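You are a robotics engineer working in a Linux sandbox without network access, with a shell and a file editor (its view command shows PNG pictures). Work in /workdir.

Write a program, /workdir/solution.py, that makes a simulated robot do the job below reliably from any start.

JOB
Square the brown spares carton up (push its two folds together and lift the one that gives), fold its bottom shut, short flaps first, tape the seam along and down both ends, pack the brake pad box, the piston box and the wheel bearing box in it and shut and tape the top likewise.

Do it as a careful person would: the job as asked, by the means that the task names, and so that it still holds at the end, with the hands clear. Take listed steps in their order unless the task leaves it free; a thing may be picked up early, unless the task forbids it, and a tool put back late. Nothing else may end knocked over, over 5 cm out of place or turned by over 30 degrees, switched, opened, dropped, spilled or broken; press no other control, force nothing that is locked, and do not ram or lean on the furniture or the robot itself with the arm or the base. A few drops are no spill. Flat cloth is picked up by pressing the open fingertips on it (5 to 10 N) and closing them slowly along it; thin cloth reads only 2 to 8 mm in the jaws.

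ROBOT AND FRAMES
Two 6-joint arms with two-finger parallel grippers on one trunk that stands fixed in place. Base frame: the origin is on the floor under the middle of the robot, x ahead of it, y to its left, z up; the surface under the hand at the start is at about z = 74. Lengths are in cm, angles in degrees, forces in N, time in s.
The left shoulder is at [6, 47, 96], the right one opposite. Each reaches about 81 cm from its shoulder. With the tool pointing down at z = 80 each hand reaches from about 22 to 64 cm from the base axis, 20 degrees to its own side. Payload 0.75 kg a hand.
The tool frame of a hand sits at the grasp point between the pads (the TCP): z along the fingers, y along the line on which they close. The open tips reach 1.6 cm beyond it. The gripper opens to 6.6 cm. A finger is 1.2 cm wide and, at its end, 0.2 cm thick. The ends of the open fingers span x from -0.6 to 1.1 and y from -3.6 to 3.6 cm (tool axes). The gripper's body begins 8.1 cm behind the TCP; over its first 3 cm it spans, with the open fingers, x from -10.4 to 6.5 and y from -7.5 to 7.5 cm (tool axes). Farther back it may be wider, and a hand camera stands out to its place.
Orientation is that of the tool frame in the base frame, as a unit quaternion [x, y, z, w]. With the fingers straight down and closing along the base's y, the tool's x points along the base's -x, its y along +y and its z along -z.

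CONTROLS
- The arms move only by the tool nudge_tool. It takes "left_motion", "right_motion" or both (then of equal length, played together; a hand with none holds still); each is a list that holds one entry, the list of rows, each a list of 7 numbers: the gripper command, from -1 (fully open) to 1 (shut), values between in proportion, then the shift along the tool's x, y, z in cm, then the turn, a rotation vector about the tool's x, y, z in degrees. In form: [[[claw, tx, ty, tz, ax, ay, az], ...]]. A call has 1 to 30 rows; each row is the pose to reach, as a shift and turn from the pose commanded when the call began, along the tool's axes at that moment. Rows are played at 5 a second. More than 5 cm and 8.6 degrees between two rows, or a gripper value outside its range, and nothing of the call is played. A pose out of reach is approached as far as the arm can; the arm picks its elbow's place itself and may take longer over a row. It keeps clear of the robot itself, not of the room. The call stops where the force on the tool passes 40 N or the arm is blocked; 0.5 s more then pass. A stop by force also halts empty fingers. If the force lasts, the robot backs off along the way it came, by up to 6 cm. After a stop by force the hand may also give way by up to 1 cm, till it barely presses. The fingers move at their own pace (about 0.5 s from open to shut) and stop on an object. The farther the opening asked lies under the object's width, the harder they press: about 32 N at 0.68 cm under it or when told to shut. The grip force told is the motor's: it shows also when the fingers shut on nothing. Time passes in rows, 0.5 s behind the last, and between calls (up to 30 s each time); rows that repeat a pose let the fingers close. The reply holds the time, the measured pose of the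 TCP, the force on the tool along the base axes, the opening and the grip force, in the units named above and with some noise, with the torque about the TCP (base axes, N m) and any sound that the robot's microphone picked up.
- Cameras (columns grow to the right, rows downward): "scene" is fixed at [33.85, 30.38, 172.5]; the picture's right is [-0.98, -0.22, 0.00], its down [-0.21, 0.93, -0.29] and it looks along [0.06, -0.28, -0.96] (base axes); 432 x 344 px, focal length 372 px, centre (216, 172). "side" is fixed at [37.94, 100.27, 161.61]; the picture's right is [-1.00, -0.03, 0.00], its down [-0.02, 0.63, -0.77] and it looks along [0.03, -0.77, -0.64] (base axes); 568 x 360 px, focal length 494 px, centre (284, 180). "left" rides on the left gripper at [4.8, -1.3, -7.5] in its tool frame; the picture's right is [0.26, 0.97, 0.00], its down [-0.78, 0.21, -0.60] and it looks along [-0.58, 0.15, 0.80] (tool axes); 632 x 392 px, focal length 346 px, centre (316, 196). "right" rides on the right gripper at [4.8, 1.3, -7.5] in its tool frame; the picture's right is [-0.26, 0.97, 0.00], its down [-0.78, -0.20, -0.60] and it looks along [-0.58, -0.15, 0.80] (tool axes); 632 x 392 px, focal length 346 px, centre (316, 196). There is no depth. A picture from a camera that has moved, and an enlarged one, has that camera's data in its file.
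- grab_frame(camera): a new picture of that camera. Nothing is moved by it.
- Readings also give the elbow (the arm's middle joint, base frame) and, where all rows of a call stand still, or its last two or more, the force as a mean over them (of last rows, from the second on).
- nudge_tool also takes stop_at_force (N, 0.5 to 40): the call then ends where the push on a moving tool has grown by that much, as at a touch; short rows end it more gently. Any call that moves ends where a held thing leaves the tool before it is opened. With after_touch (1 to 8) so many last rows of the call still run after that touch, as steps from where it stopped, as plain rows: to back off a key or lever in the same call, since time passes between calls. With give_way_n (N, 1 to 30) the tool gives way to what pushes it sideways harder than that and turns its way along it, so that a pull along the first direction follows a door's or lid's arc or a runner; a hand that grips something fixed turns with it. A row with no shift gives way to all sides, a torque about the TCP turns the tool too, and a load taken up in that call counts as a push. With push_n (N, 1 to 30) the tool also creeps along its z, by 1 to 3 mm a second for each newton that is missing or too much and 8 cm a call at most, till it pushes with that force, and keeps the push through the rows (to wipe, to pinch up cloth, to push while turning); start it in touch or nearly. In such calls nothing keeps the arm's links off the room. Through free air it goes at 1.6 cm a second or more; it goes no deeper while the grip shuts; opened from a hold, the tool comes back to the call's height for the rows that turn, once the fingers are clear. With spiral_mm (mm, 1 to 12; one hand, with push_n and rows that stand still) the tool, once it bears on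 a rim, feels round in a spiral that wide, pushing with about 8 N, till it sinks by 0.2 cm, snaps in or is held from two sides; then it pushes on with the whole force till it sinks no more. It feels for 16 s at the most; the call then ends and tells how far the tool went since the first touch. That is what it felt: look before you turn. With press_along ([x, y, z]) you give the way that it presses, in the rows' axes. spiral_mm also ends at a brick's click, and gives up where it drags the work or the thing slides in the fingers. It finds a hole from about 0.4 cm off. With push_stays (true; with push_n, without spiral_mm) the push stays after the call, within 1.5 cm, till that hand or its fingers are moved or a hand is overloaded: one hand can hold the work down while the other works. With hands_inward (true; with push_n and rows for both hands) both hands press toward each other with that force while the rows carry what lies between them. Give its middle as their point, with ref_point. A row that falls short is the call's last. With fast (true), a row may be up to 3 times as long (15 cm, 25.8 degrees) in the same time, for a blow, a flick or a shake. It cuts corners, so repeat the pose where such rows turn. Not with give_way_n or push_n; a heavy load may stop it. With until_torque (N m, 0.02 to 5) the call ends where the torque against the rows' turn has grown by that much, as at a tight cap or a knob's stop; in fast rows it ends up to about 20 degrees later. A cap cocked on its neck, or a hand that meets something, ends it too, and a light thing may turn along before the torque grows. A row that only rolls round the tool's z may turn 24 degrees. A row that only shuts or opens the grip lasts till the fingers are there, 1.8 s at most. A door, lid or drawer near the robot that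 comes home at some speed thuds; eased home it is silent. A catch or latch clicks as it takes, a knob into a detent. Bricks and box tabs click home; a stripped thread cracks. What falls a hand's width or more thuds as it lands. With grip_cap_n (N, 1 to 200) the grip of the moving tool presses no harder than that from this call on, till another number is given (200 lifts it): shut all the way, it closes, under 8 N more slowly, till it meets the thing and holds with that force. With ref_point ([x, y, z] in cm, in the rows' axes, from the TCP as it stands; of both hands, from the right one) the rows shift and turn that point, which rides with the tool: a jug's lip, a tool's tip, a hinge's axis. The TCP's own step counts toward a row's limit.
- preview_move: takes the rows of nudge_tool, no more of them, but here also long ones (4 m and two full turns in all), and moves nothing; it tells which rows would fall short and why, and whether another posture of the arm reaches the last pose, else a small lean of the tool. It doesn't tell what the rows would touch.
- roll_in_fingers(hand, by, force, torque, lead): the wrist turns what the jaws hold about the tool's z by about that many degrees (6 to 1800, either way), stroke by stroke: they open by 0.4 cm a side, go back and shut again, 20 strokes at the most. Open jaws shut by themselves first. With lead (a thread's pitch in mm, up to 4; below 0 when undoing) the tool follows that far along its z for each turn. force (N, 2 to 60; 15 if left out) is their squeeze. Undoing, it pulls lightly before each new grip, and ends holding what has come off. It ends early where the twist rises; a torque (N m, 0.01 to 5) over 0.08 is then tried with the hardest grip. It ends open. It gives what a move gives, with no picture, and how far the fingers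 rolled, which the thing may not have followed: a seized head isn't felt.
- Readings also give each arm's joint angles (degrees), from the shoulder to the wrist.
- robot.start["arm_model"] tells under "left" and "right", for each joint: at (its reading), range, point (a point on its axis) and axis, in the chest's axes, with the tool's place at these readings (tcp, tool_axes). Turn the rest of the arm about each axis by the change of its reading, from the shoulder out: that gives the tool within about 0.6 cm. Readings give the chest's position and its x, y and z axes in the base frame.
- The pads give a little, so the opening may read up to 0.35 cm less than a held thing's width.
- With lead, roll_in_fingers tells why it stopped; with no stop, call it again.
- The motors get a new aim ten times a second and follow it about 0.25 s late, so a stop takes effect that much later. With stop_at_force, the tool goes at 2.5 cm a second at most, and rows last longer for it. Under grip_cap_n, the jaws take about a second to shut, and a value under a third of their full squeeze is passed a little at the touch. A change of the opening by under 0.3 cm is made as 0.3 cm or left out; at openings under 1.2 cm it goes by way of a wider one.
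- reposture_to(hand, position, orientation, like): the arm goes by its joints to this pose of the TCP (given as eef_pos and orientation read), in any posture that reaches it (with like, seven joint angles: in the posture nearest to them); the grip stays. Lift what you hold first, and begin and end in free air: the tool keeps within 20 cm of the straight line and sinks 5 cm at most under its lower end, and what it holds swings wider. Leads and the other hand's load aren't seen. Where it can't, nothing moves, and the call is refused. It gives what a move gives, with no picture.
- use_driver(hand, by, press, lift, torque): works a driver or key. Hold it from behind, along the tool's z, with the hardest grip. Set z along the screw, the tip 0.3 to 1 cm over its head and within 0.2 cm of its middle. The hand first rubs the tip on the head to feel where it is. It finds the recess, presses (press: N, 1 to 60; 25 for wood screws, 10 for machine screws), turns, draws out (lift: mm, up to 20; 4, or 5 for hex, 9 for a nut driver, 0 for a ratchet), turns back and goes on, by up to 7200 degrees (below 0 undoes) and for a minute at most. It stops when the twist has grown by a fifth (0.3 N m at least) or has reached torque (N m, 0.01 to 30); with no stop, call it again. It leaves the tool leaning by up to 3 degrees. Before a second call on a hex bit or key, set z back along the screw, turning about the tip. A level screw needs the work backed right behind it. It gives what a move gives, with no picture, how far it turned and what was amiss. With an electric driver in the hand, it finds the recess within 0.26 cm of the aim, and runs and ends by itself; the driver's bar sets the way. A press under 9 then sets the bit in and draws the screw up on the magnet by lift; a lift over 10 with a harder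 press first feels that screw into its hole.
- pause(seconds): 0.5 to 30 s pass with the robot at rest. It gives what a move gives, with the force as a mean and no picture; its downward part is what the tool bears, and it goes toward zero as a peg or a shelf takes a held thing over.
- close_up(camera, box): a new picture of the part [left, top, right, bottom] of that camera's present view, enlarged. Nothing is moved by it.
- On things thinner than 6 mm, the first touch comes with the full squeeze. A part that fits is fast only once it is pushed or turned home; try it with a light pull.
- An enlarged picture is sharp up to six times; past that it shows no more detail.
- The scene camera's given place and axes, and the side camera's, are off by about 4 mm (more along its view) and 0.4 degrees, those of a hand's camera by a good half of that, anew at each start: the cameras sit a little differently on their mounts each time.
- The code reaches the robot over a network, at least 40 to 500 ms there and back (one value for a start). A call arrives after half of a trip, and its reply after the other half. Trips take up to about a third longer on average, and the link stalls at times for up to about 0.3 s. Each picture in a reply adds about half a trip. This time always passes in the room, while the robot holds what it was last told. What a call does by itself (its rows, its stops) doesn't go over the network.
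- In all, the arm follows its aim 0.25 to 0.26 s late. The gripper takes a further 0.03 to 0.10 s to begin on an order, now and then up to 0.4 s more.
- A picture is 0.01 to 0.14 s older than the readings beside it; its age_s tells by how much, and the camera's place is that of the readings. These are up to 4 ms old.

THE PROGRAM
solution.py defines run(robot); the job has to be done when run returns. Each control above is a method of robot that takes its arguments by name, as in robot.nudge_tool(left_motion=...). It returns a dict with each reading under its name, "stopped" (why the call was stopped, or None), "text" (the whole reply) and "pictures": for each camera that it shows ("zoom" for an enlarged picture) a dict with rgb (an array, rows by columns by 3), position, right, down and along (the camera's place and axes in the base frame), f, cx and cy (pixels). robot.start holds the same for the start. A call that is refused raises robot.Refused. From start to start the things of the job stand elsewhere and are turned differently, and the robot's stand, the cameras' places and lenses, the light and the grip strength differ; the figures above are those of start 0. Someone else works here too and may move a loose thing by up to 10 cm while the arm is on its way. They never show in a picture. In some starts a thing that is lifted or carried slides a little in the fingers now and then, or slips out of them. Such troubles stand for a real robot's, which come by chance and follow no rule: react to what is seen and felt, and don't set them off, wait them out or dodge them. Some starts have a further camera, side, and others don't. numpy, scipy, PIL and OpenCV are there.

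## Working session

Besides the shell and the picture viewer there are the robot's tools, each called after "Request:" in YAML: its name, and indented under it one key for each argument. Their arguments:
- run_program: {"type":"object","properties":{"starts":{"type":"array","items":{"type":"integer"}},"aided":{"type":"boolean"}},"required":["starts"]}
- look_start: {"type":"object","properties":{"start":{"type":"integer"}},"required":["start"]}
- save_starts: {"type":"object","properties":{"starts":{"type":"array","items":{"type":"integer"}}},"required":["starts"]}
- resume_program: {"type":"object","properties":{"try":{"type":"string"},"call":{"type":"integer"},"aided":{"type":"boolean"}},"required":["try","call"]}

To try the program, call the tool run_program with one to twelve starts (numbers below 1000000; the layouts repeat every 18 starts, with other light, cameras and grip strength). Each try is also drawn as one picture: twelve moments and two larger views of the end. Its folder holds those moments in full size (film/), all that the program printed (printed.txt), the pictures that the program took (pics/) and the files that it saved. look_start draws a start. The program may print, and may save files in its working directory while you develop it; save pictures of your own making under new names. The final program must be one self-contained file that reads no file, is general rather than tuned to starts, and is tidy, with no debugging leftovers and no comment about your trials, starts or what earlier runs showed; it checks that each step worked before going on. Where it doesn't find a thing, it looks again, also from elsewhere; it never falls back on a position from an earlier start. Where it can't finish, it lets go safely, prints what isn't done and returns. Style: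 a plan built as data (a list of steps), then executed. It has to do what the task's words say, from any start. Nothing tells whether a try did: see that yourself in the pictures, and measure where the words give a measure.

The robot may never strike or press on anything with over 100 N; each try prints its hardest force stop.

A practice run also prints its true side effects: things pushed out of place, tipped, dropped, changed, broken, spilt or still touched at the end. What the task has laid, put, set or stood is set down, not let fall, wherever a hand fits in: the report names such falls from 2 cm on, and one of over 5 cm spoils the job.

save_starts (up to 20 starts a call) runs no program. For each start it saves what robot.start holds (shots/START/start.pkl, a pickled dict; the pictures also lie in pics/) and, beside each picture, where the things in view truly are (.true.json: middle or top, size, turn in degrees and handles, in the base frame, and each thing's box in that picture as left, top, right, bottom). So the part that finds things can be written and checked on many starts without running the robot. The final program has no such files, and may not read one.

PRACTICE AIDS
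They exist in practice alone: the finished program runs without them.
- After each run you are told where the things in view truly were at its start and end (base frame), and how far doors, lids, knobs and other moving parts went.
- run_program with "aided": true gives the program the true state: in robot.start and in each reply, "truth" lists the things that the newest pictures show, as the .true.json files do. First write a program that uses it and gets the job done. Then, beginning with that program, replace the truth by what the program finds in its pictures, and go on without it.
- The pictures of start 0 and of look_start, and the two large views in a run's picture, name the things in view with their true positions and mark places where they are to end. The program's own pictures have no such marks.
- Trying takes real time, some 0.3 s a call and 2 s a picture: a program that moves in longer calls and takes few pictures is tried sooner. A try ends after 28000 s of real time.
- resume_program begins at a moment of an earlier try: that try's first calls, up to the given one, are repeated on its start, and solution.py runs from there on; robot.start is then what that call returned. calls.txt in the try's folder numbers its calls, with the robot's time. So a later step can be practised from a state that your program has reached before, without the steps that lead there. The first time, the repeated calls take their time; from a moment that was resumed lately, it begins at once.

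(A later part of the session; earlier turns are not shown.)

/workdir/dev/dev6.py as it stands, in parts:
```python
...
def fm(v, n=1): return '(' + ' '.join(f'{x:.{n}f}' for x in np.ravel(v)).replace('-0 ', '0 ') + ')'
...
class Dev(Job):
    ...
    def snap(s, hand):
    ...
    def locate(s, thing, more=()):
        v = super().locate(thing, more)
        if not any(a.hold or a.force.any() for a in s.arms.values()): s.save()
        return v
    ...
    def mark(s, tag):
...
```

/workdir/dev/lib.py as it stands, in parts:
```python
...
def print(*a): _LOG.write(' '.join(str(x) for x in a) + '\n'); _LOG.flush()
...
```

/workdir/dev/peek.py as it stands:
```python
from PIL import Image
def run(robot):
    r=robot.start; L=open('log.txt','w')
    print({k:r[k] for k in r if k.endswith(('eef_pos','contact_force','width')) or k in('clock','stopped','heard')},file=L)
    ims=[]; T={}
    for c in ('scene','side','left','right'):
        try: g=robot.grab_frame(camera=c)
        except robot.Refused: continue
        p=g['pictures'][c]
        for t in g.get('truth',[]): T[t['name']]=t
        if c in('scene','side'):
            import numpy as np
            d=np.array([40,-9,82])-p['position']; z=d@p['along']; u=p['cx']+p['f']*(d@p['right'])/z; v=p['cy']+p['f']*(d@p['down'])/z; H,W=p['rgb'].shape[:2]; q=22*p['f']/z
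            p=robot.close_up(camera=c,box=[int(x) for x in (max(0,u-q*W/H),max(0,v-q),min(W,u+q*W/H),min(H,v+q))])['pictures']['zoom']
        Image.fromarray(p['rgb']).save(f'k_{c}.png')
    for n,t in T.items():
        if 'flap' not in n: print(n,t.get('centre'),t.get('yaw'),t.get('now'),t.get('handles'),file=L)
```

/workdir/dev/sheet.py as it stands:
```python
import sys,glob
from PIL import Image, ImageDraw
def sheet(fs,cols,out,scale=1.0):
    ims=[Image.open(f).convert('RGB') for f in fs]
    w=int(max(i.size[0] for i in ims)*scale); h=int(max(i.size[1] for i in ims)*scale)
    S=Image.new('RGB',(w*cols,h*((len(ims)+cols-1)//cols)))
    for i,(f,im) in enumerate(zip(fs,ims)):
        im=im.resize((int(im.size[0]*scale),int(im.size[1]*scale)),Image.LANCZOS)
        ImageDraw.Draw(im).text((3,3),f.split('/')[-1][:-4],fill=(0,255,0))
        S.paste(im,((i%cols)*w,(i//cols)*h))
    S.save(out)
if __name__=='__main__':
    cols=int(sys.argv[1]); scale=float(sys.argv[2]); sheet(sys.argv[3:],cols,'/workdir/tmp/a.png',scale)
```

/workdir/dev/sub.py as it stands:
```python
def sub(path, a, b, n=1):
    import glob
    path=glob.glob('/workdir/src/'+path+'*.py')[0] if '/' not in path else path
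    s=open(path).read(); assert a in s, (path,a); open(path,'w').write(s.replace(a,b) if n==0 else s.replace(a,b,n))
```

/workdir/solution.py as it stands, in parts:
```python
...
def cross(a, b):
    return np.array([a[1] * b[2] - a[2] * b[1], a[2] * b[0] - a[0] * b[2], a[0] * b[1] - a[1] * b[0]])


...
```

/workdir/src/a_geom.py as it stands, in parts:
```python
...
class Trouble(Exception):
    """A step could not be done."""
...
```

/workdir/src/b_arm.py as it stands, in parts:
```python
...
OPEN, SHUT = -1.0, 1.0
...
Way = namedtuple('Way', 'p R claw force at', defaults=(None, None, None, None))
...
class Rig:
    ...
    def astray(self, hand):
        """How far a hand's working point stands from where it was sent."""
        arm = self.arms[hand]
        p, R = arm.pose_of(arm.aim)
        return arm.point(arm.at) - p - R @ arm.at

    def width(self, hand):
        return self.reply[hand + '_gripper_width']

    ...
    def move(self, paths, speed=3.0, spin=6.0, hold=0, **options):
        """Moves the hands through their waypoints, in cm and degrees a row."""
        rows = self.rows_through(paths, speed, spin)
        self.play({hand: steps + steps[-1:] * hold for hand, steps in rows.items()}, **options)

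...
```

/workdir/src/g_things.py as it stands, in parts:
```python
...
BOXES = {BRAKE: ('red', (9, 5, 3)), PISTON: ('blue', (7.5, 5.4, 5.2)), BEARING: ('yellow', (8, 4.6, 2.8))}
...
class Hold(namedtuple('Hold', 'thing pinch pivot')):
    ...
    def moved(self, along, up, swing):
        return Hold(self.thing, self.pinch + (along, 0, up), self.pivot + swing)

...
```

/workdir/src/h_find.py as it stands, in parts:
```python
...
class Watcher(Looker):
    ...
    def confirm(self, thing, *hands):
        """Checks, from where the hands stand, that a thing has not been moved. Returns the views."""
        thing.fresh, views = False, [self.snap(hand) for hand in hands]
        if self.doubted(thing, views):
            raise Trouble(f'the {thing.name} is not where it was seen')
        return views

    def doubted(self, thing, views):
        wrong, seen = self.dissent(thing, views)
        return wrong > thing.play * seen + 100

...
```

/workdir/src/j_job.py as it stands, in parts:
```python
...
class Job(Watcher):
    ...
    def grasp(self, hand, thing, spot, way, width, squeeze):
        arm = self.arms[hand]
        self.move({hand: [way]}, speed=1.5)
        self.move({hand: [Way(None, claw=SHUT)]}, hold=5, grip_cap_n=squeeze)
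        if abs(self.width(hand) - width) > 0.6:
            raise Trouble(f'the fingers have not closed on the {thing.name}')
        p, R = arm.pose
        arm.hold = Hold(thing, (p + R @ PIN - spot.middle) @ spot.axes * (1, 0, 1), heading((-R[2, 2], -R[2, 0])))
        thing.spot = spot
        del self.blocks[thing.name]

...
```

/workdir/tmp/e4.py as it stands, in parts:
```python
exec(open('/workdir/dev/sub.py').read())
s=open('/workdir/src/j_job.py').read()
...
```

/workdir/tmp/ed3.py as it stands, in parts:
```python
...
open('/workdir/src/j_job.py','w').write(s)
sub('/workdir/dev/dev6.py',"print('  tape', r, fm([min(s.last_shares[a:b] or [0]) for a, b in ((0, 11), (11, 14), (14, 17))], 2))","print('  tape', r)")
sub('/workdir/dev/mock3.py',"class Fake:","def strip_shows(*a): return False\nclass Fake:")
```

```bash
cd /workdir && cat dev/dev6.py; cat dev/mk.sh; cat dev/lg.sh
```

```text
# ---------------------------------------------------------------- dev helpers
import pickle, os, sys, time, traceback
from PIL import Image
np.set_printoptions(precision=2, suppress=True, linewidth=160)
_LOG = open('log.txt', 'w'); _VIEWS = open('views2.pkl', 'wb'); _print = print
def print(*a): _LOG.write(' '.join(str(x) for x in a) + '\n'); _LOG.flush()
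def fm(v, n=1): return '(' + ' '.join(f'{x:.{n}f}' for x in np.ravel(v)).replace('-0 ', '0 ') + ')'
FROM = None; MARKS = True; UNTIL = 99; KEEP = True
class Dev(Job):
    def __init__(s, robot):
        s.truth = {}; s.hist = {}; s.mem = {}; s.nview = 0; s.tag = ''; s.vlog = []; s.stepno = 0
        if FROM: robot.start['pictures'] = pickle.load(open('/workdir/shots/0/start.pkl', 'rb'))['pictures']
        super().__init__(robot)
        if FROM:
            t = robot.start['clock']; import glob; hist = min((pickle.load(open(f, 'rb')) for f in glob.glob(f'/workdir/runs/{FROM}*/state.pkl')), key=lambda h: min([abs(x - t) + sum(np.abs(a.read - s.arms[n].read).sum() for n, a in pickle.loads(h[x])['arms'].items()) for x in h if abs(x - t) < 3] + [1e9]))
            k = min(hist, key=lambda x: abs(x - t)); tr = s.truth; fresh = s.things; s.__dict__.update(pickle.loads(hist[k])); s.truth.update(tr)
            for n, th in s.things.items():
                th.__class__ = type(fresh[n]); th.colours = fresh[n].colours
                if n == CARTON and isinstance(th.form.wall, str): th.form = Form(th.form.stance, 90, *{'open': (0, 0, 0), 'front in': (85, 28, 0), 'folded': (85, 28, 28), 'pressed': (85, 51, 51), 'shut': (85, 90, 90)}[th.form.wall])
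            s.hist = {a: v for a, v in hist.items() if a <= k}; print('resumed', t, k); s.take(robot.start)
    def note(s, r):
        for t in r.get('truth', []) or []: s.truth[t['name'].replace('brown spares carton', 'C').replace('red tape', 'tape')] = dict(t, seen=getattr(s,'reply',r)['clock'])
        ex = [f'{k}={r[k]}' for k in r if 'cx and cy' not in k and not k.startswith(('stops so', 'left_', 'right_', 'chest', 'left joints', 'right joints')) and k not in ('stopped', 'text', 'clock', 'truth', 'pictures', 'arm_model', 'taken')]
        if r.get('stopped'): ex = [e[:90] for e in ex] + [h[0] + fm(r[h + '_contact_force'], 0) + fm(r[h + '_moment']) + fm(r[h + '_joint angles'], 0) + fm(r[h + '_eef_pos']) for h in HANDS]
        if ex: print('   >>', r.get('clock'), ex)
    def take(s, r):
        s.note(r); return super().take(r)
    def save(s):
        s.hist[s.reply['clock']] = pickle.dumps({k: v for k, v in s.__dict__.items() if k not in ('robot', 'reply', 'hist', 'vlog', 'last_fit')})
    def dump(s):
        pickle.dump(s.hist, open('state.pkl', 'wb'))
        if KEEP: pickle.dump(dict(bare=s.bare), _VIEWS); _VIEWS.flush()
    def snap(s, hand):
        robot = s.robot
        class Tap:
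            def grab_frame(_, **k): r = robot.grab_frame(**k); s.note(r); return r
        s.robot = Tap()
        try: v = super().snap(hand)
        finally: s.robot = robot
        f = sys._getframe(1); names = []
        while f and len(names) < 6: names.append(f.f_code.co_name); f = f.f_back
        s.tag = next((n for n in names if n in ('calibrate', 'survey', 'locate', 'confirm', 'see_hold', 'end_views')), '')
        s.nview += 1
        if KEEP and s.tag != 'calibrate': pickle.dump(dict(n=s.nview, tag=s.tag, t=s.reply['clock'], view=v, truth=dict(s.truth), blocks=dict(s.blocks), hold=s.arms[hand].hold, things={n: (t.spot, t.form) for n, t in s.things.items()}), _VIEWS); _VIEWS.flush()
        if s.tag != 'calibrate': Image.fromarray(v.rgb).save(f'v{s.nview:03d}{s.tag[:4]}{hand[0]}.jpg', quality=85)
        return v
    def pic(s, cam, name=None, box=None):
        r = s.robot.grab_frame(camera=cam) if box is None else s.robot.close_up(camera=cam, box=[int(b) for b in box]); s.note(r)
        p = r['pictures'][cam if box is None else 'zoom']
        if name: Image.fromarray(p['rgb']).save(name + '.png')
        return p
    def zoom(s, cam, Xp, half, name=None):
        p = s.mem.get(cam)
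        if p is None: p = s.mem[cam] = {k: (v.shape if k == 'rgb' else v) for k, v in s.pic(cam).items()}
        d = np.asarray(Xp) - p['position']; z = d @ p['along']; u = p['cx'] + p['f'] * (d @ p['right']) / z; v = p['cy'] + p['f'] * (d @ p['down']) / z
        H, W = p['rgb'][:2]; r = half * p['f'] / z; rw = r * W / H
        try: return s.pic(cam, name, [max(0, u - rw), max(0, v - r), min(W, u + rw), min(H, v + r)])
        except s.robot.Refused: return s.pic(cam, name)
    def true_pose(s, name):
        T = s.truth
        if name == CARTON:
            if 'C' in T and 'C back wall' in T: return (vec(*T['C']['centre']) + T['C back wall']['centre']) / 2, T['C']['yaw']
        elif name in T: return vec(*(T[name]['handles'][0] if name == GUN else T[name]['centre'])), T[name]['yaw']
    def flaps(s):
        T = s.truth; o = 'W' + fm([T['C ' + k]['now'] for k in ('left wall', 'right wall') if 'C ' + k in T][:1], 0)
        for e in ('bottom', 'top'): o += ' ' + e[0] + fm([T.get(f'C {k} {e} flap', {'now': np.nan})['now'] for k in ('left', 'right', 'front', 'back')], 0)
        return o if 'C' in T else ''
    def convinces(s, thing, form, fits):
        ok = super().convinces(thing, form, fits); f = fits[form]; tp = s.true_pose(thing.name)
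        e = '' if tp is None else 'err' + fm([*(f.values[:2] - tp[0][:2]), wrap(f.values[2] - tp[1], 180)], 2)
        rest = sorted((g.best - f.best, k) for k, g in fits.items() if k != form)[-1:]
        print(f"  [{s.reply['clock']:.0f}] v{s.nview} {'ok ' if ok else 'NO '}{thing.name[:6]} {fm(form[1:], 0) if thing.name == CARTON else '' if form == thing.form else form} {fm(f.values)} {e} mis {f.misfit:.3f} firm {f.firmness((.6, .6, 4)):.0f}",
              *[f'next {fm(k[1:], 0)} {d:.0f} {s.flaps()}' for d, k in rest if thing.name == CARTON])
        return ok
    def dissent(s, thing, views):
        wrong, seen = super().dissent(thing, views)
        tp = s.true_pose(thing.name); e = '' if tp is None else 'err' + fm([*(thing.spot.middle - tp[0])[:2], wrap(heading(thing.spot.along) - tp[1], 180)], 2)
        print(f"  [{s.reply['clock']:.0f}] v{s.nview} confirm {thing.name[:6]} {wrong}/{seen} {e}"); return wrong, seen
    def see_hold(s, hand):
        try: return super().see_hold(hand)
        finally:
            a = s.arms[hand]; f = s.__dict__.get('last_fit'); p, R = a.pose; n = a.hold.thing.name; o = ''
            if n in s.truth:
                t = s.truth[n]; own = vec(0, 0, 2.9) if n == GUN else vec(0, 0, a.hold.thing.form[2] / 2); tp = s.true_pose(n)[0]
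                o = 'err' + fm(a.hold.points(own) - R.T @ (tp - p))
                if n == GUN: d = R.T @ (vec(*t['centre']) - tp); o += f' piv {a.hold.pivot:.1f} true {heading((-d[0], d[2])):.1f}'
            if f: print(f"  [{s.reply['clock']:.0f}] v{s.nview} hold {n[:6]} {fm(f.values)} mis {f.misfit:.3f} w {s.width(hand)} {o}")
    def locate(s, thing, more=()):
        v = super().locate(thing, more)
        if not any(a.hold or a.force.any() for a in s.arms.values()): s.save()
        return v
    def rule_out(s, views, **angles):
        c = s.carton; sc = s.scores(c, views)
        a, b = (merit(sc, [cover(v, c.spot.holds(c.shape_of(f))) for v in views]) for f in (c.form, c.form._replace(**angles)))
        print('  rule out', angles, round(a - b)); return super().rule_out(views, **angles)
    def shut_flaps(s): super().shut_flaps(); s.pic('scene'); s.state('shut', 'l')
    def tape_shows(s):
        r = super().tape_shows(); print('  tape', r); return r
    def state(s, tag='', hands=''):
        o = f'  [{s.reply["clock"]:.1f}] {tag} '; tp = s.true_pose(CARTON)
        if tp: o += f"C{fm(tp[0])} y{tp[1]:.0f} " + s.flaps()
        for h in hands:
            h = {'l': 'left', 'r': 'right'}[h]; a = s.arms[h]; p, R = a.pose_of(a.aim); m = a.point(a.at)
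            o += f" |{h[0]} e{fm(m - p - R @ a.at)} F{fm(s.reply.get(h + '_mean force', s.reply[h + '_contact_force']), 0)}"
        print(o.replace('-0)', '0)'))
    def mark(s, tag):
        a = s.arms['right']; r = a.point(a.at); o = ''
        if MARKS:
            s.n = getattr(s, 'n', 0) + 1; s.zoom('scene', r if a.hold else s.carton.spot.at(up=6), 16 if a.hold else 20, f'm{s.n:02d}{tag}')
            if GUN in s.truth and a.hold:
                t = s.truth[GUN]; H = vec(*t['handles'][0]); d = unit(t['centre'] - H); w = unit(cross(d, a.pose[1][:, 1])); u = turn(w, -10.25) @ d
                c, y = s.true_pose(CARTON); b = spot_at(*c[:2], -90 + wrap(y + 90, 180), c[2] + 5.25)
                o = 'roller' + fm((H + 23.75 * u - 3.55 * cross(w, u) - b.middle) @ b.axes) + ' slant %.0f' % math.degrees(math.atan2(-u @ b.along, -u[2]))
        s.state(tag + ' ' + o, 'lr')
def main(b):
    while b.stepno < min(len(PLAN), UNTIL):
        step = PLAN[b.stepno]; b.save(); print(f"== {b.stepno} [{b.reply['clock']:.1f}] {step.words}")
        if not carry_out(b, step): print('GAVE UP'); b.recover(); break
        b.stepno += 1
    b.save(); _print('reached step', b.stepno, 'of', len(PLAN))
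def run(robot):
    import types; m = types.ModuleType(__name__); m.__dict__.update(globals()); sys.modules[__name__] = m
    b = Dev(robot); t = time.time()
    try: main(b)
    except Trouble as e: print('TROUBLE', e, traceback.format_exc()[-500:])
    except Exception as e: print('CRASH', traceback.format_exc()[-1500:])
    print('real', round(time.time() - t), 'clock', b.reply['clock']); b.dump()
#!/bin/bash
# mk.sh [python lines...] : dev build
cd /workdir; cat src/[a-y]_*.py dev/dev6.py > solution.py; for a in "$@"; do if [ -f "$a" ]; then cat "$a"; else echo "$a"; fi >> solution.py; done; python3 -m py_compile solution.py && echo ok
#!/bin/bash
# short log: lg.sh RUN [maxlines]
grep -v "confirm [bpw]\|out of reach" /workdir/runs/$1/log.txt | sed 's/ b([^)]*) t([^)]*)//; s/ next.* W/ W/; s/ firm [0-9]*//' | cut -c1-120 | head -${2:-40}
```

```bash
cd /workdir && cat >> dev/peek.py <<'EOF'
    import numpy as np
    from scipy.spatial.transform import Rotation as Ro
    if 'red tape gun' in T and 'brown spares carton back wall' in T:
        t=T['red tape gun']; H=np.array(t['handles'][0]); U=lambda v:v/np.linalg.norm(v); d=U(t['centre']-H); R=Ro.from_quat(r['right_orientation']).as_matrix()
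        w=U(np.cross(d,R[:,1])); u=Ro.from_rotvec(np.radians(-10.25)*w).apply(d)
        c=(np.array(T['brown spares carton']['centre'])+T['brown spares carton back wall']['centre'])/2; y=np.radians(-90+(T['brown spares carton']['yaw']+180)%180-90)
        A=Ro.from_rotvec([0,0,y]).as_matrix(); c[2]+=5.25
        print('roller',np.round((H+23.75*u-3.55*np.cross(w,u)-c)@A,1),'slant',np.degrees(np.arctan2(-u@A[:,0],-u[2])).round(),'handle',np.round((H-c)@A,1),'tcp',np.round((r['right_eef_pos']-c)@A,1),'pivot',np.degrees(np.arctan2((R.T@d)[2],-(R.T@d)[0])).round(1),'H in tool',np.round(R.T@(H-r['right_eef_pos']),1), r['right_moment'],file=L)
        print([(n[20:],t['now']) for n,t in T.items() if 'flap' in n],file=L)
EOF
cp dev/peek.py solution.py; sed -n 232,260p runs/161_start151/calls.txt | tr '\n' ';'
```

```text
232 575.9 s nudge_tool;233 576.9 s nudge_tool;234 577.2 s grab_frame;235 581.3 s nudge_tool;236 581.6 s grab_frame;237 583.8 s nudge_tool;238 586.2 s nudge_tool;239 591.2 s nudge_tool;240 591.5 s grab_frame;241 599.2 s nudge_tool;242 601.7 s nudge_tool;243 602.0 s grab_frame;244 606.2 s nudge_tool;245 607.2 s nudge_tool;246 608.3 s nudge_tool;247 612.1 s nudge_tool;248 614.9 s nudge_tool;249 616.9 s nudge_tool;250 619.0 s nudge_tool;251 621.0 s nudge_tool;252 625.4 s nudge_tool;253 632.3 s nudge_tool;254 634.3 s nudge_tool;255 637.9 s nudge_tool;256 644.8 s nudge_tool;257 648.2 s nudge_tool;258 650.4 s nudge_tool;259 651.9 s nudge_tool;260 657.5 s nudge_tool;
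```

Request:
resume_program:
  try: "161_start151"
  call: 254
  aided: true

```text
start 151: the program ran to its end; ended at 638 s after 6 calls; force stops 0; side effects: spares carton back bottom is still touched; spares carton front bottom is still touched; spares gun is still touched; picture: runs/167_start151/film.png
truly, at the start (base frame, cm): brown spares carton middle [47.7, -10.1, 74.2], turned -103.0 degrees; brake pad box middle [37.7, 9.3, 75.5], turned 137.0 degrees; brown spares carton inside top [43.4, -9.1, 81.8], turned -103.0 degrees; piston box middle [56.2, 9.7, 76.6], turned -161.0 degrees; wheel bearing box middle [59.7, 22.7, 75.4], turned -140.0 degrees; brown spares carton front bottom flap middle [39.1, -8.1, 74.2], turned to 0.0 degrees (shut 90.0, open 0.0); brown spares carton left bottom flap middle [40.2, -5.3, 74.8], turned to 0.0 degrees (shut 90.0, open 0.0); brown spares carton back bottom flap middle [35.7, -22.7, 75.1], turned to 0.0 degrees (shut 90.0, open 0.0); brown spares carton left wall middle [48.4, -7.2, 74.8], turned to 2.0 degrees (shut 90.0, open 0.0); brown spares carton back wall middle [44.4, -24.7, 75.1], turned to 178.0 degrees (shut 90.0, open 0.0); brown spares carton right bottom flap middle [35.4, -25.7, 74.4], turned to -0.0 degrees (shut 90.0, open 0.0); brown spares carton right wall middle [43.7, -27.7, 74.4], turned to 2.0 degrees (shut 90.0, open 0.0); brown spares carton left top flap middle [56.7, -9.1, 74.8], turned to 0.0 degrees (shut 90.0, open 0.0); brown spares carton front top flap middle [56.4, -12.1, 74.2], turned to 0.0 degrees (shut 90.0, open 0.0); brown spares carton back top flap middle [53.0, -26.7, 75.1], turned to 0.0 degrees (shut 90.0, open 0.0); brown spares carton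 right top flap middle [52.0, -29.6, 74.4], turned to -0.0 degrees (shut 90.0, open 0.0)
truly, at the end (base frame, cm): brown spares carton middle [31.7, -14.4, 86.6], turned -101.0 degrees; brake pad box middle [39.3, 32.1, 75.5], turned -180.0 degrees; brown spares carton inside top [39.3, -15.8, 91.1], turned -101.0 degrees; piston box middle [53.3, 30.2, 76.6], turned -150.0 degrees; wheel bearing box middle [59.7, 22.7, 75.4], turned -140.0 degrees; brown spares carton front bottom flap middle [35.5, -15.1, 91.7], turned to 89.6 degrees (shut 90.0, open 0.0); brown spares carton back bottom flap middle [43.1, -16.5, 91.7], turned to 90.3 degrees (shut 90.0, open 0.0); brown spares carton right bottom flap middle [38.0, -22.5, 91.3], turned to 90.0 degrees (shut 90.0, open 0.0); brown spares carton left bottom flap middle [40.6, -9.0, 91.3], turned to 90.0 degrees (shut 90.0, open 0.0); brown spares carton back wall middle [46.9, -17.2, 86.6], turned to 90.0 degrees (shut 90.0, open 0.0); brown spares carton right wall middle [37.4, -26.3, 86.6], turned to 90.0 degrees (shut 90.0, open 0.0); red tape gun middle [41.2, -7.2, 107.5], turned 80.0 degrees; brown spares carton left wall middle [41.3, -5.3, 86.6], turned to 90.0 degrees (shut 90.0, open 0.0); brown spares carton front top flap middle [31.8, -14.4, 77.8], turned to 1.5 degrees (shut 90.0, open 0.0); brown spares carton back top flap middle [46.9, -17.2, 77.8], turned to -0.1 degrees (shut 90.0, open 0.0); brown spares carton right top flap middle [37.3, -26.3, 78.2], turned to -0.0 degrees (shut 90.0, open 0.0)
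truly, parts that move: brown spares carton front bottom flap turns from 90 (shut) to 0 (open) degrees: 0 at the start, 0 to 89.6 on the way, 89.6 at the end; brown spares carton left bottom flap turns from 90 (shut) to 0 (open) degrees: 0 at the start, 0 to 90 on the way, 90 at the end; brown spares carton back bottom flap turns from 90 (shut) to 0 (open) degrees: 0 at the start, 0 to 90.3 on the way, 90.3 at the end; brown spares carton left wall turns from 90 (shut) to 0 (open) degrees: 2 at the start, 2 to 90 on the way, 90 at the end; brown spares carton back wall turns from 90 (shut) to 0 (open) degrees: 178 at the start, 90 to 178 on the way, 90 at the end; brown spares carton right bottom flap turns from 90 (shut) to 0 (open) degrees: -0 at the start, -0 to 90 on the way, 90 at the end; brown spares carton right wall turns from 90 (shut) to 0 (open) degrees: 2 at the start, 2 to 90 on the way, 90 at the end; brown spares carton left top flap turns from 90 (shut) to 0 (open) degrees: 0 at the start, 0 to 0 on the way, 0 at the end
```

```bash
cd /workdir && grep -v "^brown\|box" runs/167_start151/log.txt | cut -c1-400; python3 dev/sheet.py 2 0.8 runs/167_start151/k_*.png; grep -h " edge \| top \| up " runs/150_start1*/log.txt runs/159*/log.txt | sed 's/W(.*) |l/|l/' | cut -c1-150 | head -30
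```

```text
{'stopped': None, 'clock': 634.3, 'left_eef_pos': [39.82, -15.13, 92.2], 'left_contact_force': [1.0, -2.6, 20.5], 'left_gripper_width': 0.0, 'right_eef_pos': [38.96, -13.31, 115.11], 'right_contact_force': [5.0, 8.2, 1.1], 'right_gripper_width': 2.28}
red tape gun [41.2, -7.2, 107.5] 80.0 None [[40.1, -13.2, 114.8]]
roller [-11.4  -0.4   0.6] slant 30.0 handle [-2.7  0.3 23. ] tcp [-2.4 -0.8 23.3] pivot 109.0 H in tool [-0.9  0.2  0.7] [0.56, -0.11, -0.04]
[('front bottom flap', 89.6), ('back bottom flap', 90.3), ('right bottom flap', 90.0), ('left bottom flap', 90.0), ('front top flap', 1.5), ('back top flap', -0.1), ('right top flap', -0.0)]
  [692.3] up roller(-12.1 0.1 -1.6) slant 23 C(39.8 -15.9 86.6) y-101 |l e(-1.0 -0.5 0.2) F(0 -3 24) |r e(0.4 -0.3 0.2) F(8 12 1)
== 10 [1013.3] fold its top shut
  [1294.6] up roller(-12.0 -0.1 -1.5) slant 22 C(39.0 -15.4 79.2) y-100 |l e(-0.5 -0.3 0.1) F(2 -6 21) |r e(0.3 -0.2 0.2) F(5 12 -2)
  [801.0] up roller(-12.0 1.0 -1.0) slant 23 C(39.7 -16.4 86.6) y-101 |l e(-0.8 -0.5 0.0) F(0 -2 22) |r e(0.3 -0.0 0.2) F(6 13 1)
== 10 [1192.2] fold its top shut
  [1487.7] up roller(-12.0 0.5 -0.4) slant 24 C(39.2 -15.9 79.2) y-101 |l e(-0.4 -0.3 -0.2) F(4 -7 20) |r e(0.3 0.1 0.5) F(6 10 -1)
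  [1715.1] up roller(-12.1 0.7 -0.9) slant 23 C(39.7 -16.4 79.2) y-102 |l e(-0.6 -0.3 -0.2) F(3 -6 18) |r e(0.2 -0.1 0.2) F(6 11 -1)
  [1943.6] up roller(-12.0 0.4 -1.2) slant 23 C(40.3 -16.9 79.2) y-103 |l e(-0.5 -0.1 -0.3) F(4 -7 19) |r e(0.3 -0.1 -0.1) F(6 12 -2)
  [606.1] up roller(-11.9 0.1 -1.6) slant 22 C(39.5 -15.6 86.6) y-100 |l e(-1.0 -0.6 0.1) F(0 -4 21) |r e(0.4 -0.2 0.3) F(6 12 -2)
== 10 [904.8] fold its top shut
  [1160.8] up roller(-12.0 0.2 -1.8) slant 23 C(39.4 -15.3 79.2) y-100 |l e(0.0 0.1 -0.1) F(1 -2 22) |r e(0.1 -0.2 0.0) F(5 11 -2)
  [780.0] up roller(-12.1 0.7 -1.8) slant 23 C(39.5 -16.3 86.6) y-101 |l e(-0.8 -0.6 0.1) F(-1 0 21) |r e(0.2 -0.2 0.2) F(5 12 -1)
== 10 [1141.9] fold its top shut
  [1476.3] up roller(-12.0 -0.0 -1.5) slant 23 C(39.2 -15.7 79.2) y-100 |l e(-0.2 -0.2 -0.1) F(2 -6 19) |r e(0.1 -0.1 -0.0) F(4 11 -4)
```

View /workdir/tmp/a.png

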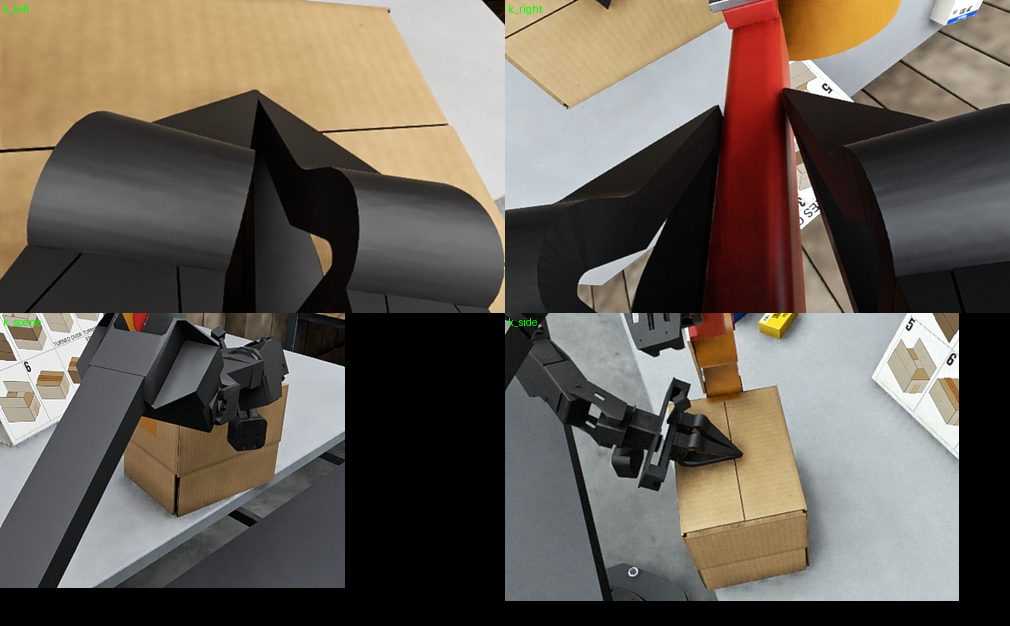

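```bash
cd /workdir && grep -H "\] edge roller" runs/1[2-5]*_start*/log.txt | sed 's/^runs.//; s/.log.txt: *//; s/_start/ /; s/ C(.*) y[-0-9]* W(.*) |l.*|r/ |r/' | cut -c1-120 | tail -50; echo; grep -H "\] edge  *C\?" runs/1[4-5]*_start*/log.txt | grep -v roller | sed 's/.*|r//' | sort | awk '{printf "%s;", $0} END {print ""}' | cut -c1-2500
```

```text
120 37[689.5] edge roller(-8.0 0.3 0.9) slant 24 |r e(0.5 -0.4 0.4) F(4 6 5)
120 37[1345.4] edge roller(-7.9 -0.1 0.9) slant 23 |r e(0.3 -0.3 -0.0) F(4 5 2)
120 38[693.9] edge roller(-8.4 -0.2 0.9) slant 24 |r e(0.3 -0.2 0.3) F(5 4 4)
120 38[1331.1] edge roller(-7.9 0.2 0.9) slant 23 |r e(0.4 -0.2 0.0) F(2 3 0)
120 40[642.4] edge roller(-7.9 0.1 0.9) slant 23 |r e(0.6 -0.4 0.4) F(3 5 4)
120 40[1241.5] edge roller(-8.3 0.0 0.9) slant 23 |r e(0.5 -0.2 0.3) F(5 5 3)
120 41[630.9] edge roller(-8.7 0.2 0.9) slant 24 |r e(0.5 -0.1 0.6) F(5 6 5)
120 41[1208.5] edge roller(-8.2 0.0 0.9) slant 23 |r e(0.4 -0.3 0.3) F(3 5 3)
120 42[659.9] edge roller(-8.1 0.4 0.9) slant 24 |r e(0.4 -0.2 0.4) F(5 4 6)
120 42[1235.7] edge roller(-7.9 0.4 0.9) slant 23 |r e(0.4 -0.2 0.2) F(5 6 3)
120 43[559.9] edge roller(-8.4 0.1 0.9) slant 23 |r e(0.7 -0.1 0.5) F(5 5 5)
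120 43[1110.8] edge roller(-8.2 -0.3 0.9) slant 23 |r e(0.4 -0.4 0.2) F(4 6 2)
120 44[714.2] edge roller(-7.9 -0.0 1.0) slant 23 |r e(0.8 -0.5 0.5) F(5 5 4)
120 44[1403.5] edge roller(-8.6 0.1 1.0) slant 25 |r e(0.9 -0.2 0.4) F(4 5 4)
120 45[725.6] edge roller(-8.5 0.6 0.9) slant 24 |r e(0.6 -0.0 0.7) F(4 5 5)
120 45[956.4] edge roller(-8.5 -0.2 0.9) slant 24 |r e(0.4 -0.1 0.5) F(4 4 6)
120 45[1615.0] edge roller(-8.2 0.1 0.9) slant 23 |r e(0.4 -0.2 0.4) F(1 1 2)
120 46[687.0] edge roller(-8.1 0.1 0.9) slant 23 |r e(0.5 -0.2 0.2) F(4 4 3)
120 46[1314.4] edge roller(-7.9 -0.1 0.8) slant 23 |r e(0.4 -0.3 0.0) F(4 5 2)
120 47[591.9] edge roller(-8.5 0.6 0.9) slant 25 |r e(0.4 -0.2 0.5) F(4 5 6)
120 47[780.9] edge roller(-8.2 0.5 0.9) slant 24 |r e(0.5 -0.2 0.4) F(3 6 5)
120 47[1347.0] edge roller(-8.3 0.8 0.9) slant 24 |r e(0.5 -0.1 0.3) F(5 5 3)
120 48[705.7] edge roller(-8.2 0.3 0.9) slant 23 |r e(0.6 -0.0 0.5) F(4 5 5)
120 48[1390.9] edge roller(-8.3 -0.0 0.9) slant 24 |r e(0.4 -0.2 0.3) F(3 4 4)
```

```bash
cd /workdir && cp old/final_161.py solution.py; for f in $(ls -d old/src_* | sort -t_ -k2 -n); do echo -n "$f: "; grep -A1 -h "roller(-11.85, -0.3\|roller(-11.6" $f/j_job.py | tr -d '\n' | tr -s ' ' | cut -c1-220; echo; done | uniq -f1
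```

```text
old/src_084: 
old/src_100:  self.move({'right': [roller(-11.85, -0.3, 24, (3.5, 1.5)), roller(-11.6, 0.8, 24, (2.5, 0.5)), roller(-10.6, 1, 24, (2, -1)), roller(-9, 1, 24, (1.5, -2.5))]}, speed=0.3)

old/src_107:  self.move({'right': [roller(-11.85, -0.3, 24, (3.5, 1.5)), roller(-11.6, 0.8, 24, (2.5, 0.5)), roller(-10.6, 1, 24, (2, -1)), roller(-9, 1, 24, (1.5, -2.5))]}, speed=0.3)

old/src_115:  self.move({'right': [roller(-11.85, -0.3, 24, (3.5, 1.5)), roller(-11.6, 0.8, 24, (2.5, 0.5)), roller(-10.6, 1, 24, (2, -1)), roller(-9, 1, 24, (1.5, -2.5))]}, speed=0.3)

old/src_118:  self.move({'right': [roller(-11.85, -0.3, 24, (3.5, 1.5)), roller(-11.6, 0.8, 24, (2.5, 0.5)), roller(-10.6, 1, 24, (2, -1)), roller(-9, 1, 24, (1.5, -2.5))]}, speed=0.3)

old/src_119:  self.move({'right': [roller(-11.85, -0.3, 24, (3.5, 1.5)), roller(-11.6, 1, 24, (2.5, 0.5)), roller(-10.6, 1.2, 24, (2, -0.5)), roller(-8.4, 1, 24, (2, -2.5))]}, speed=0.3)

old/src_121:  self.move({'right': [roller(-11.85, -0.3, 24, (3.5, 1.5)), roller(-11.6, 1, 24, (2.5, 0.5)), roller(-10.6, 1.2, 24, (2, -0.5)), roller(-8.4, 1, 24, (2, -2.5))]}, speed=0.3)

old/src_135:  self.move({'right': [roller(-11.85, -0.3, 24, (3.5, 1.5)), roller(-11.6, 1, 24, (2.5, 0.5)), roller(-10.6, 1.2, 24, (2, -0.5)), roller(-8.4, 1, 24, (2, -2.5))]}, speed=0.3)

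old/src_137:  self.move({'right': [roller(-11.85, -0.3, 24, (3.5, 1.5)), roller(-11.6, 1, 24, (2.5, 0.5)), roller(-10.6, 1.2, 24, (2, -0.5)), roller(-8.4, 1, 24, (2, -2.5))]}, speed=0.3)

old/src_146:  self.move({'right': [roller(-11.85, -0.3, 24, (3.5, 1.5)), roller(-11.6, 1, 24, (2.5, 0.5)), roller(-10.6, 1.2, 24, (2, -0.5)), roller(-8.4, 1, 24, (2, -2.5))]}, speed=0.3)

old/src_152:  self.move({'right': [roller(-11.85, -0.3, 24, (3.5, 1.5)), roller(-11.6, 1, 24, (2.5, 0.5)), roller(-10.6, 1.2, 24, (2, -0.5)), roller(-8.4, 1, 24, (2, -2.5))]}, speed=0.3)

old/src_156:  self.move({'right': [roller(-11.85, -0.3, 24, (3.5, 1.5)), roller(-11.6, 1, 24, (2.5, 0.5)), roller(-10.6, 1.2, 24, (2, -0.5)), roller(-8.4, 1, 24, (2, -2.5))]}, speed=0.3)

old/src_161:  self.move({'right': [roller(-11.85, -0.3, 24, (3.5, 1.5)), roller(-11.6, 1, 24, (2.5, 0.5)), roller(-10.6, 1.2, 24, (2, -0.5)), roller(-8.4, 1, 24, (2, -2.5))]}, speed=0.3)
grep: old/src_084/j_job.py: No such file or directory
```

```bash
cd /workdir && cat > tmp/ed.py <<'EOF'
exec(open('/workdir/dev/sub.py').read())
sub('j_', """        self.move({hand: [way]}, speed=1.5)
        self.move({hand: [Way(None, claw=SHUT)]}""", """        self.move({hand: [way]}, speed=1.5)
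        self.mark('grasp')
        if self.astray(hand) @ way.R[:, 2] < -1:
            self.move({hand: [way._replace(p=way.p - 6 * way.R[:, 2])]}, speed=1.5)
            raise Trouble(f'a finger has met the {thing.name}')
        self.move({hand: [Way(None, claw=SHUT)]}""")
sub('h_', """        \"\"\"Checks, from where the hands stand, that a thing has not been moved. Returns the views.\"\"\"
        thing.fresh, views = False, [self.snap(hand) for hand in hands]
        if self.doubted(thing, views):
""", """        \"\"\"Checks, from where the hands stand, that a thing has not been moved. Returns the views.
        Only together with such a close view does one from above tell on which side a box lies.\"\"\"
        thing.fresh, views = False, [self.snap(hand) for hand in hands]
        if self.doubted(thing, views):
            if thing.name in BOXES:
                self.locate(thing, views)
""")
EOF
python3 tmp/ed.py; python3 - <<'EOF'
import re
s=open('/workdir/dev/dev6.py').read()
s=s.replace("""            o += f" |{h[0]} e{fm(m - p - R @ a.at)} F{fm(s.reply.get(h + '_mean force', s.reply[h + '_contact_force']), 0)}"
""","""            o += f" |{h[0]} e{fm(m - p - R @ a.at)} F{fm(s.reply.get(h + '_mean force', s.reply[h + '_contact_force']), 0)}"
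            if a.hold: o += f" w{s.width(h)} M{fm(s.reply[h + '_moment'], 2)}"
""")
open('/workdir/dev/dev6.py','w').write(s)
EOF
bash dev/mk.sh UNTIL=6
```

```text
ok
```

Request:
run_program:
  starts: [150,151]
  aided: true

```text
start 150: the program ran to its end; ended at 821 s after 362 calls; force stops 0; side effects: none; picture: runs/168_start150/film.png
truly, at the start (base frame, cm): brown spares carton middle [38.6, -24.8, 74.2], turned -87.0 degrees; brake pad box middle [33.4, 3.3, 75.5], turned 171.0 degrees; brown spares carton inside top [34.1, -25.0, 81.8], turned -87.0 degrees; piston box middle [45.3, 0.6, 76.6], turned -82.0 degrees; wheel bearing box middle [54.9, -2.2, 75.4], turned -18.0 degrees; brown spares carton back wall middle [39.3, -39.8, 75.1], turned to 178.0 degrees (shut 90.0, open 0.0); brown spares carton back bottom flap middle [30.4, -40.2, 75.1], turned to 0.0 degrees (shut 90.0, open 0.0); brown spares carton left wall middle [38.4, -21.8, 74.8], turned to 2.0 degrees (shut 90.0, open 0.0); brown spares carton front bottom flap middle [29.7, -25.2, 74.2], turned to 0.0 degrees (shut 90.0, open 0.0); brown spares carton left bottom flap middle [29.9, -22.2, 74.8], turned to 0.0 degrees (shut 90.0, open 0.0); brown spares carton back top flap middle [48.1, -39.3, 75.1], turned to 0.0 degrees (shut 90.0, open 0.0); brown spares carton front top flap middle [47.4, -24.4, 74.2], turned to 0.0 degrees (shut 90.0, open 0.0); brown spares carton left top flap middle [46.9, -21.4, 74.8], turned to 0.0 degrees (shut 90.0, open 0.0); red tape gun middle [49.4, -63.5, 76.9], turned 0.0 degrees
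truly, at the end (base frame, cm): brown spares carton middle [32.6, -14.8, 86.6], turned -101.0 degrees; brake pad box middle [52.0, 17.9, 75.5], turned 89.0 degrees; brown spares carton inside top [40.1, -16.2, 91.1], turned -101.0 degrees; piston box middle [44.1, 32.0, 76.6], turned 1.0 degrees; wheel bearing box middle [56.3, 29.9, 75.4], turned -60.0 degrees; brown spares carton right bottom flap middle [38.8, -22.9, 91.3], turned to 90.0 degrees (shut 90.0, open 0.0); brown spares carton front bottom flap middle [36.3, -15.5, 91.7], turned to 90.3 degrees (shut 90.0, open 0.0); brown spares carton back bottom flap middle [43.9, -16.9, 91.7], turned to 90.3 degrees (shut 90.0, open 0.0); brown spares carton left bottom flap middle [41.4, -9.5, 91.3], turned to 90.0 degrees (shut 90.0, open 0.0); brown spares carton right wall middle [38.2, -26.7, 86.6], turned to 90.0 degrees (shut 90.0, open 0.0); brown spares carton left wall middle [42.1, -5.7, 86.6], turned to 90.0 degrees (shut 90.0, open 0.0); brown spares carton back wall middle [47.7, -17.6, 86.6], turned to 90.0 degrees (shut 90.0, open 0.0); brown spares carton right top flap middle [38.1, -26.7, 78.2], turned to -0.0 degrees (shut 90.0, open 0.0); brown spares carton left top flap middle [42.1, -5.7, 78.2], turned to 0.0 degrees (shut 90.0, open 0.0); brown spares carton front top flap middle [32.6, -14.8, 77.8], turned to 0.1 degrees (shut 90.0, open 0.0); brown spares carton back top flap middle [47.6, -17.6, 77.8], turned to 0.9 degrees (shut 90.0, open 0.0)
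truly, parts that move: brown spares carton back wall turns from 90 (shut) to 0 (open) degrees: 178 at the start, 46.5 to 178 on the way, 90 at the end; brown spares carton back bottom flap turns from 90 (shut) to 0 (open) degrees: 0 at the start, 0 to 90.4 on the way, 90.3 at the end; brown spares carton left wall turns from 90 (shut) to 0 (open) degrees: 2 at the start, 2 to 133.5 on the way, 90 at the end; brown spares carton front bottom flap turns from 90 (shut) to 0 (open) degrees: 0 at the start, 0 to 90.3 on the way, 90.3 at the end; brown spares carton left bottom flap turns from 90 (shut) to 0 (open) degrees: 0 at the start, 0 to 109.7 on the way, 90 at the end; brown spares carton back top flap turns from 90 (shut) to 0 (open) degrees: 0 at the start, -1.5 to 2.1 on the way, 0.9 at the end; brown spares carton front top flap turns from 90 (shut) to 0 (open) degrees: 0 at the start, -1.2 to 3.1 on the way, 0.1 at the end; brown spares carton left top flap turns from 90 (shut) to 0 (open) degrees: 0 at the start, 0 to 0 on the way, 0 at the end
reached step 6 of 13

start 151: the program ran to its end; ended at 753 s after 324 calls; force stops 0; side effects: none; picture: runs/168_start151/film.png
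truly, at the start (base frame, cm): brown spares carton middle [47.7, -10.1, 74.2], turned -103.0 degrees; brake pad box middle [37.7, 9.3, 75.5], turned 137.0 degrees; brown spares carton inside top [43.4, -9.1, 81.8], turned -103.0 degrees; piston box middle [56.2, 9.7, 76.6], turned -161.0 degrees; wheel bearing box middle [59.7, 22.7, 75.4], turned -140.0 degrees; brown spares carton front bottom flap middle [39.1, -8.1, 74.2], turned to 0.0 degrees (shut 90.0, open 0.0); brown spares carton left bottom flap middle [40.2, -5.3, 74.8], turned to 0.0 degrees (shut 90.0, open 0.0); brown spares carton back bottom flap middle [35.7, -22.7, 75.1], turned to 0.0 degrees (shut 90.0, open 0.0); brown spares carton left wall middle [48.4, -7.2, 74.8], turned to 2.0 degrees (shut 90.0, open 0.0); brown spares carton back wall middle [44.4, -24.7, 75.1], turned to 178.0 degrees (shut 90.0, open 0.0); brown spares carton right bottom flap middle [35.4, -25.7, 74.4], turned to -0.0 degrees (shut 90.0, open 0.0); brown spares carton right wall middle [43.7, -27.7, 74.4], turned to 2.0 degrees (shut 90.0, open 0.0); brown spares carton left top flap middle [56.7, -9.1, 74.8], turned to 0.0 degrees (shut 90.0, open 0.0); brown spares carton front top flap middle [56.4, -12.1, 74.2], turned to 0.0 degrees (shut 90.0, open 0.0); brown spares carton back top flap middle [53.0, -26.7, 75.1], turned to 0.0 degrees (shut 90.0, open 0.0); brown spares carton right top flap middle [52.0, -29.6, 74.4], turned to -0.0 degrees (shut 90.0, open 0.0)
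truly, at the end (base frame, cm): brown spares carton middle [32.2, -14.5, 86.6], turned -101.0 degrees; brake pad box middle [39.4, 31.9, 75.5], turned 180.0 degrees; brown spares carton inside top [39.7, -15.9, 91.1], turned -101.0 degrees; piston box middle [53.4, 30.0, 76.6], turned -150.0 degrees; wheel bearing box middle [59.7, 22.7, 75.4], turned -140.0 degrees; brown spares carton right bottom flap middle [38.4, -22.7, 91.3], turned to 90.0 degrees (shut 90.0, open 0.0); brown spares carton front bottom flap middle [35.9, -15.2, 91.7], turned to 90.2 degrees (shut 90.0, open 0.0); brown spares carton back bottom flap middle [43.5, -16.7, 91.7], turned to 90.3 degrees (shut 90.0, open 0.0); brown spares carton left bottom flap middle [41.1, -9.2, 91.3], turned to 90.0 degrees (shut 90.0, open 0.0); brown spares carton right wall middle [37.7, -26.4, 86.6], turned to 90.0 degrees (shut 90.0, open 0.0); brown spares carton left wall middle [41.8, -5.5, 86.6], turned to 90.0 degrees (shut 90.0, open 0.0); brown spares carton back wall middle [47.3, -17.4, 86.6], turned to 90.0 degrees (shut 90.0, open 0.0); brown spares carton right top flap middle [37.6, -26.4, 78.2], turned to -0.0 degrees (shut 90.0, open 0.0); brown spares carton left top flap middle [41.8, -5.5, 78.2], turned to 0.0 degrees (shut 90.0, open 0.0); brown spares carton front top flap middle [32.1, -14.4, 77.8], turned to -0.5 degrees (shut 90.0, open 0.0); brown spares carton back top flap middle [47.1, -17.4, 77.8], turned to 2.0 degrees (shut 90.0, open 0.0)
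truly, parts that move: brown spares carton front bottom flap turns from 90 (shut) to 0 (open) degrees: 0 at the start, 0 to 90.3 on the way, 90.2 at the end; brown spares carton left bottom flap turns from 90 (shut) to 0 (open) degrees: 0 at the start, 0 to 115 on the way, 90 at the end; brown spares carton back bottom flap turns from 90 (shut) to 0 (open) degrees: 0 at the start, 0 to 90.4 on the way, 90.3 at the end; brown spares carton left wall turns from 90 (shut) to 0 (open) degrees: 2 at the start, 2 to 135 on the way, 90 at the end; brown spares carton back wall turns from 90 (shut) to 0 (open) degrees: 178 at the start, 45 to 178 on the way, 90 at the end; brown spares carton right bottom flap turns from 90 (shut) to 0 (open) degrees: -0 at the start, -0 to 114.8 on the way, 90 at the end; brown spares carton right wall turns from 90 (shut) to 0 (open) degrees: 2 at the start, 2 to 135 on the way, 90 at the end; brown spares carton left top flap turns from 90 (shut) to 0 (open) degrees: 0 at the start, 0 to 0 on the way, 0 at the end
reached step 6 of 13
```

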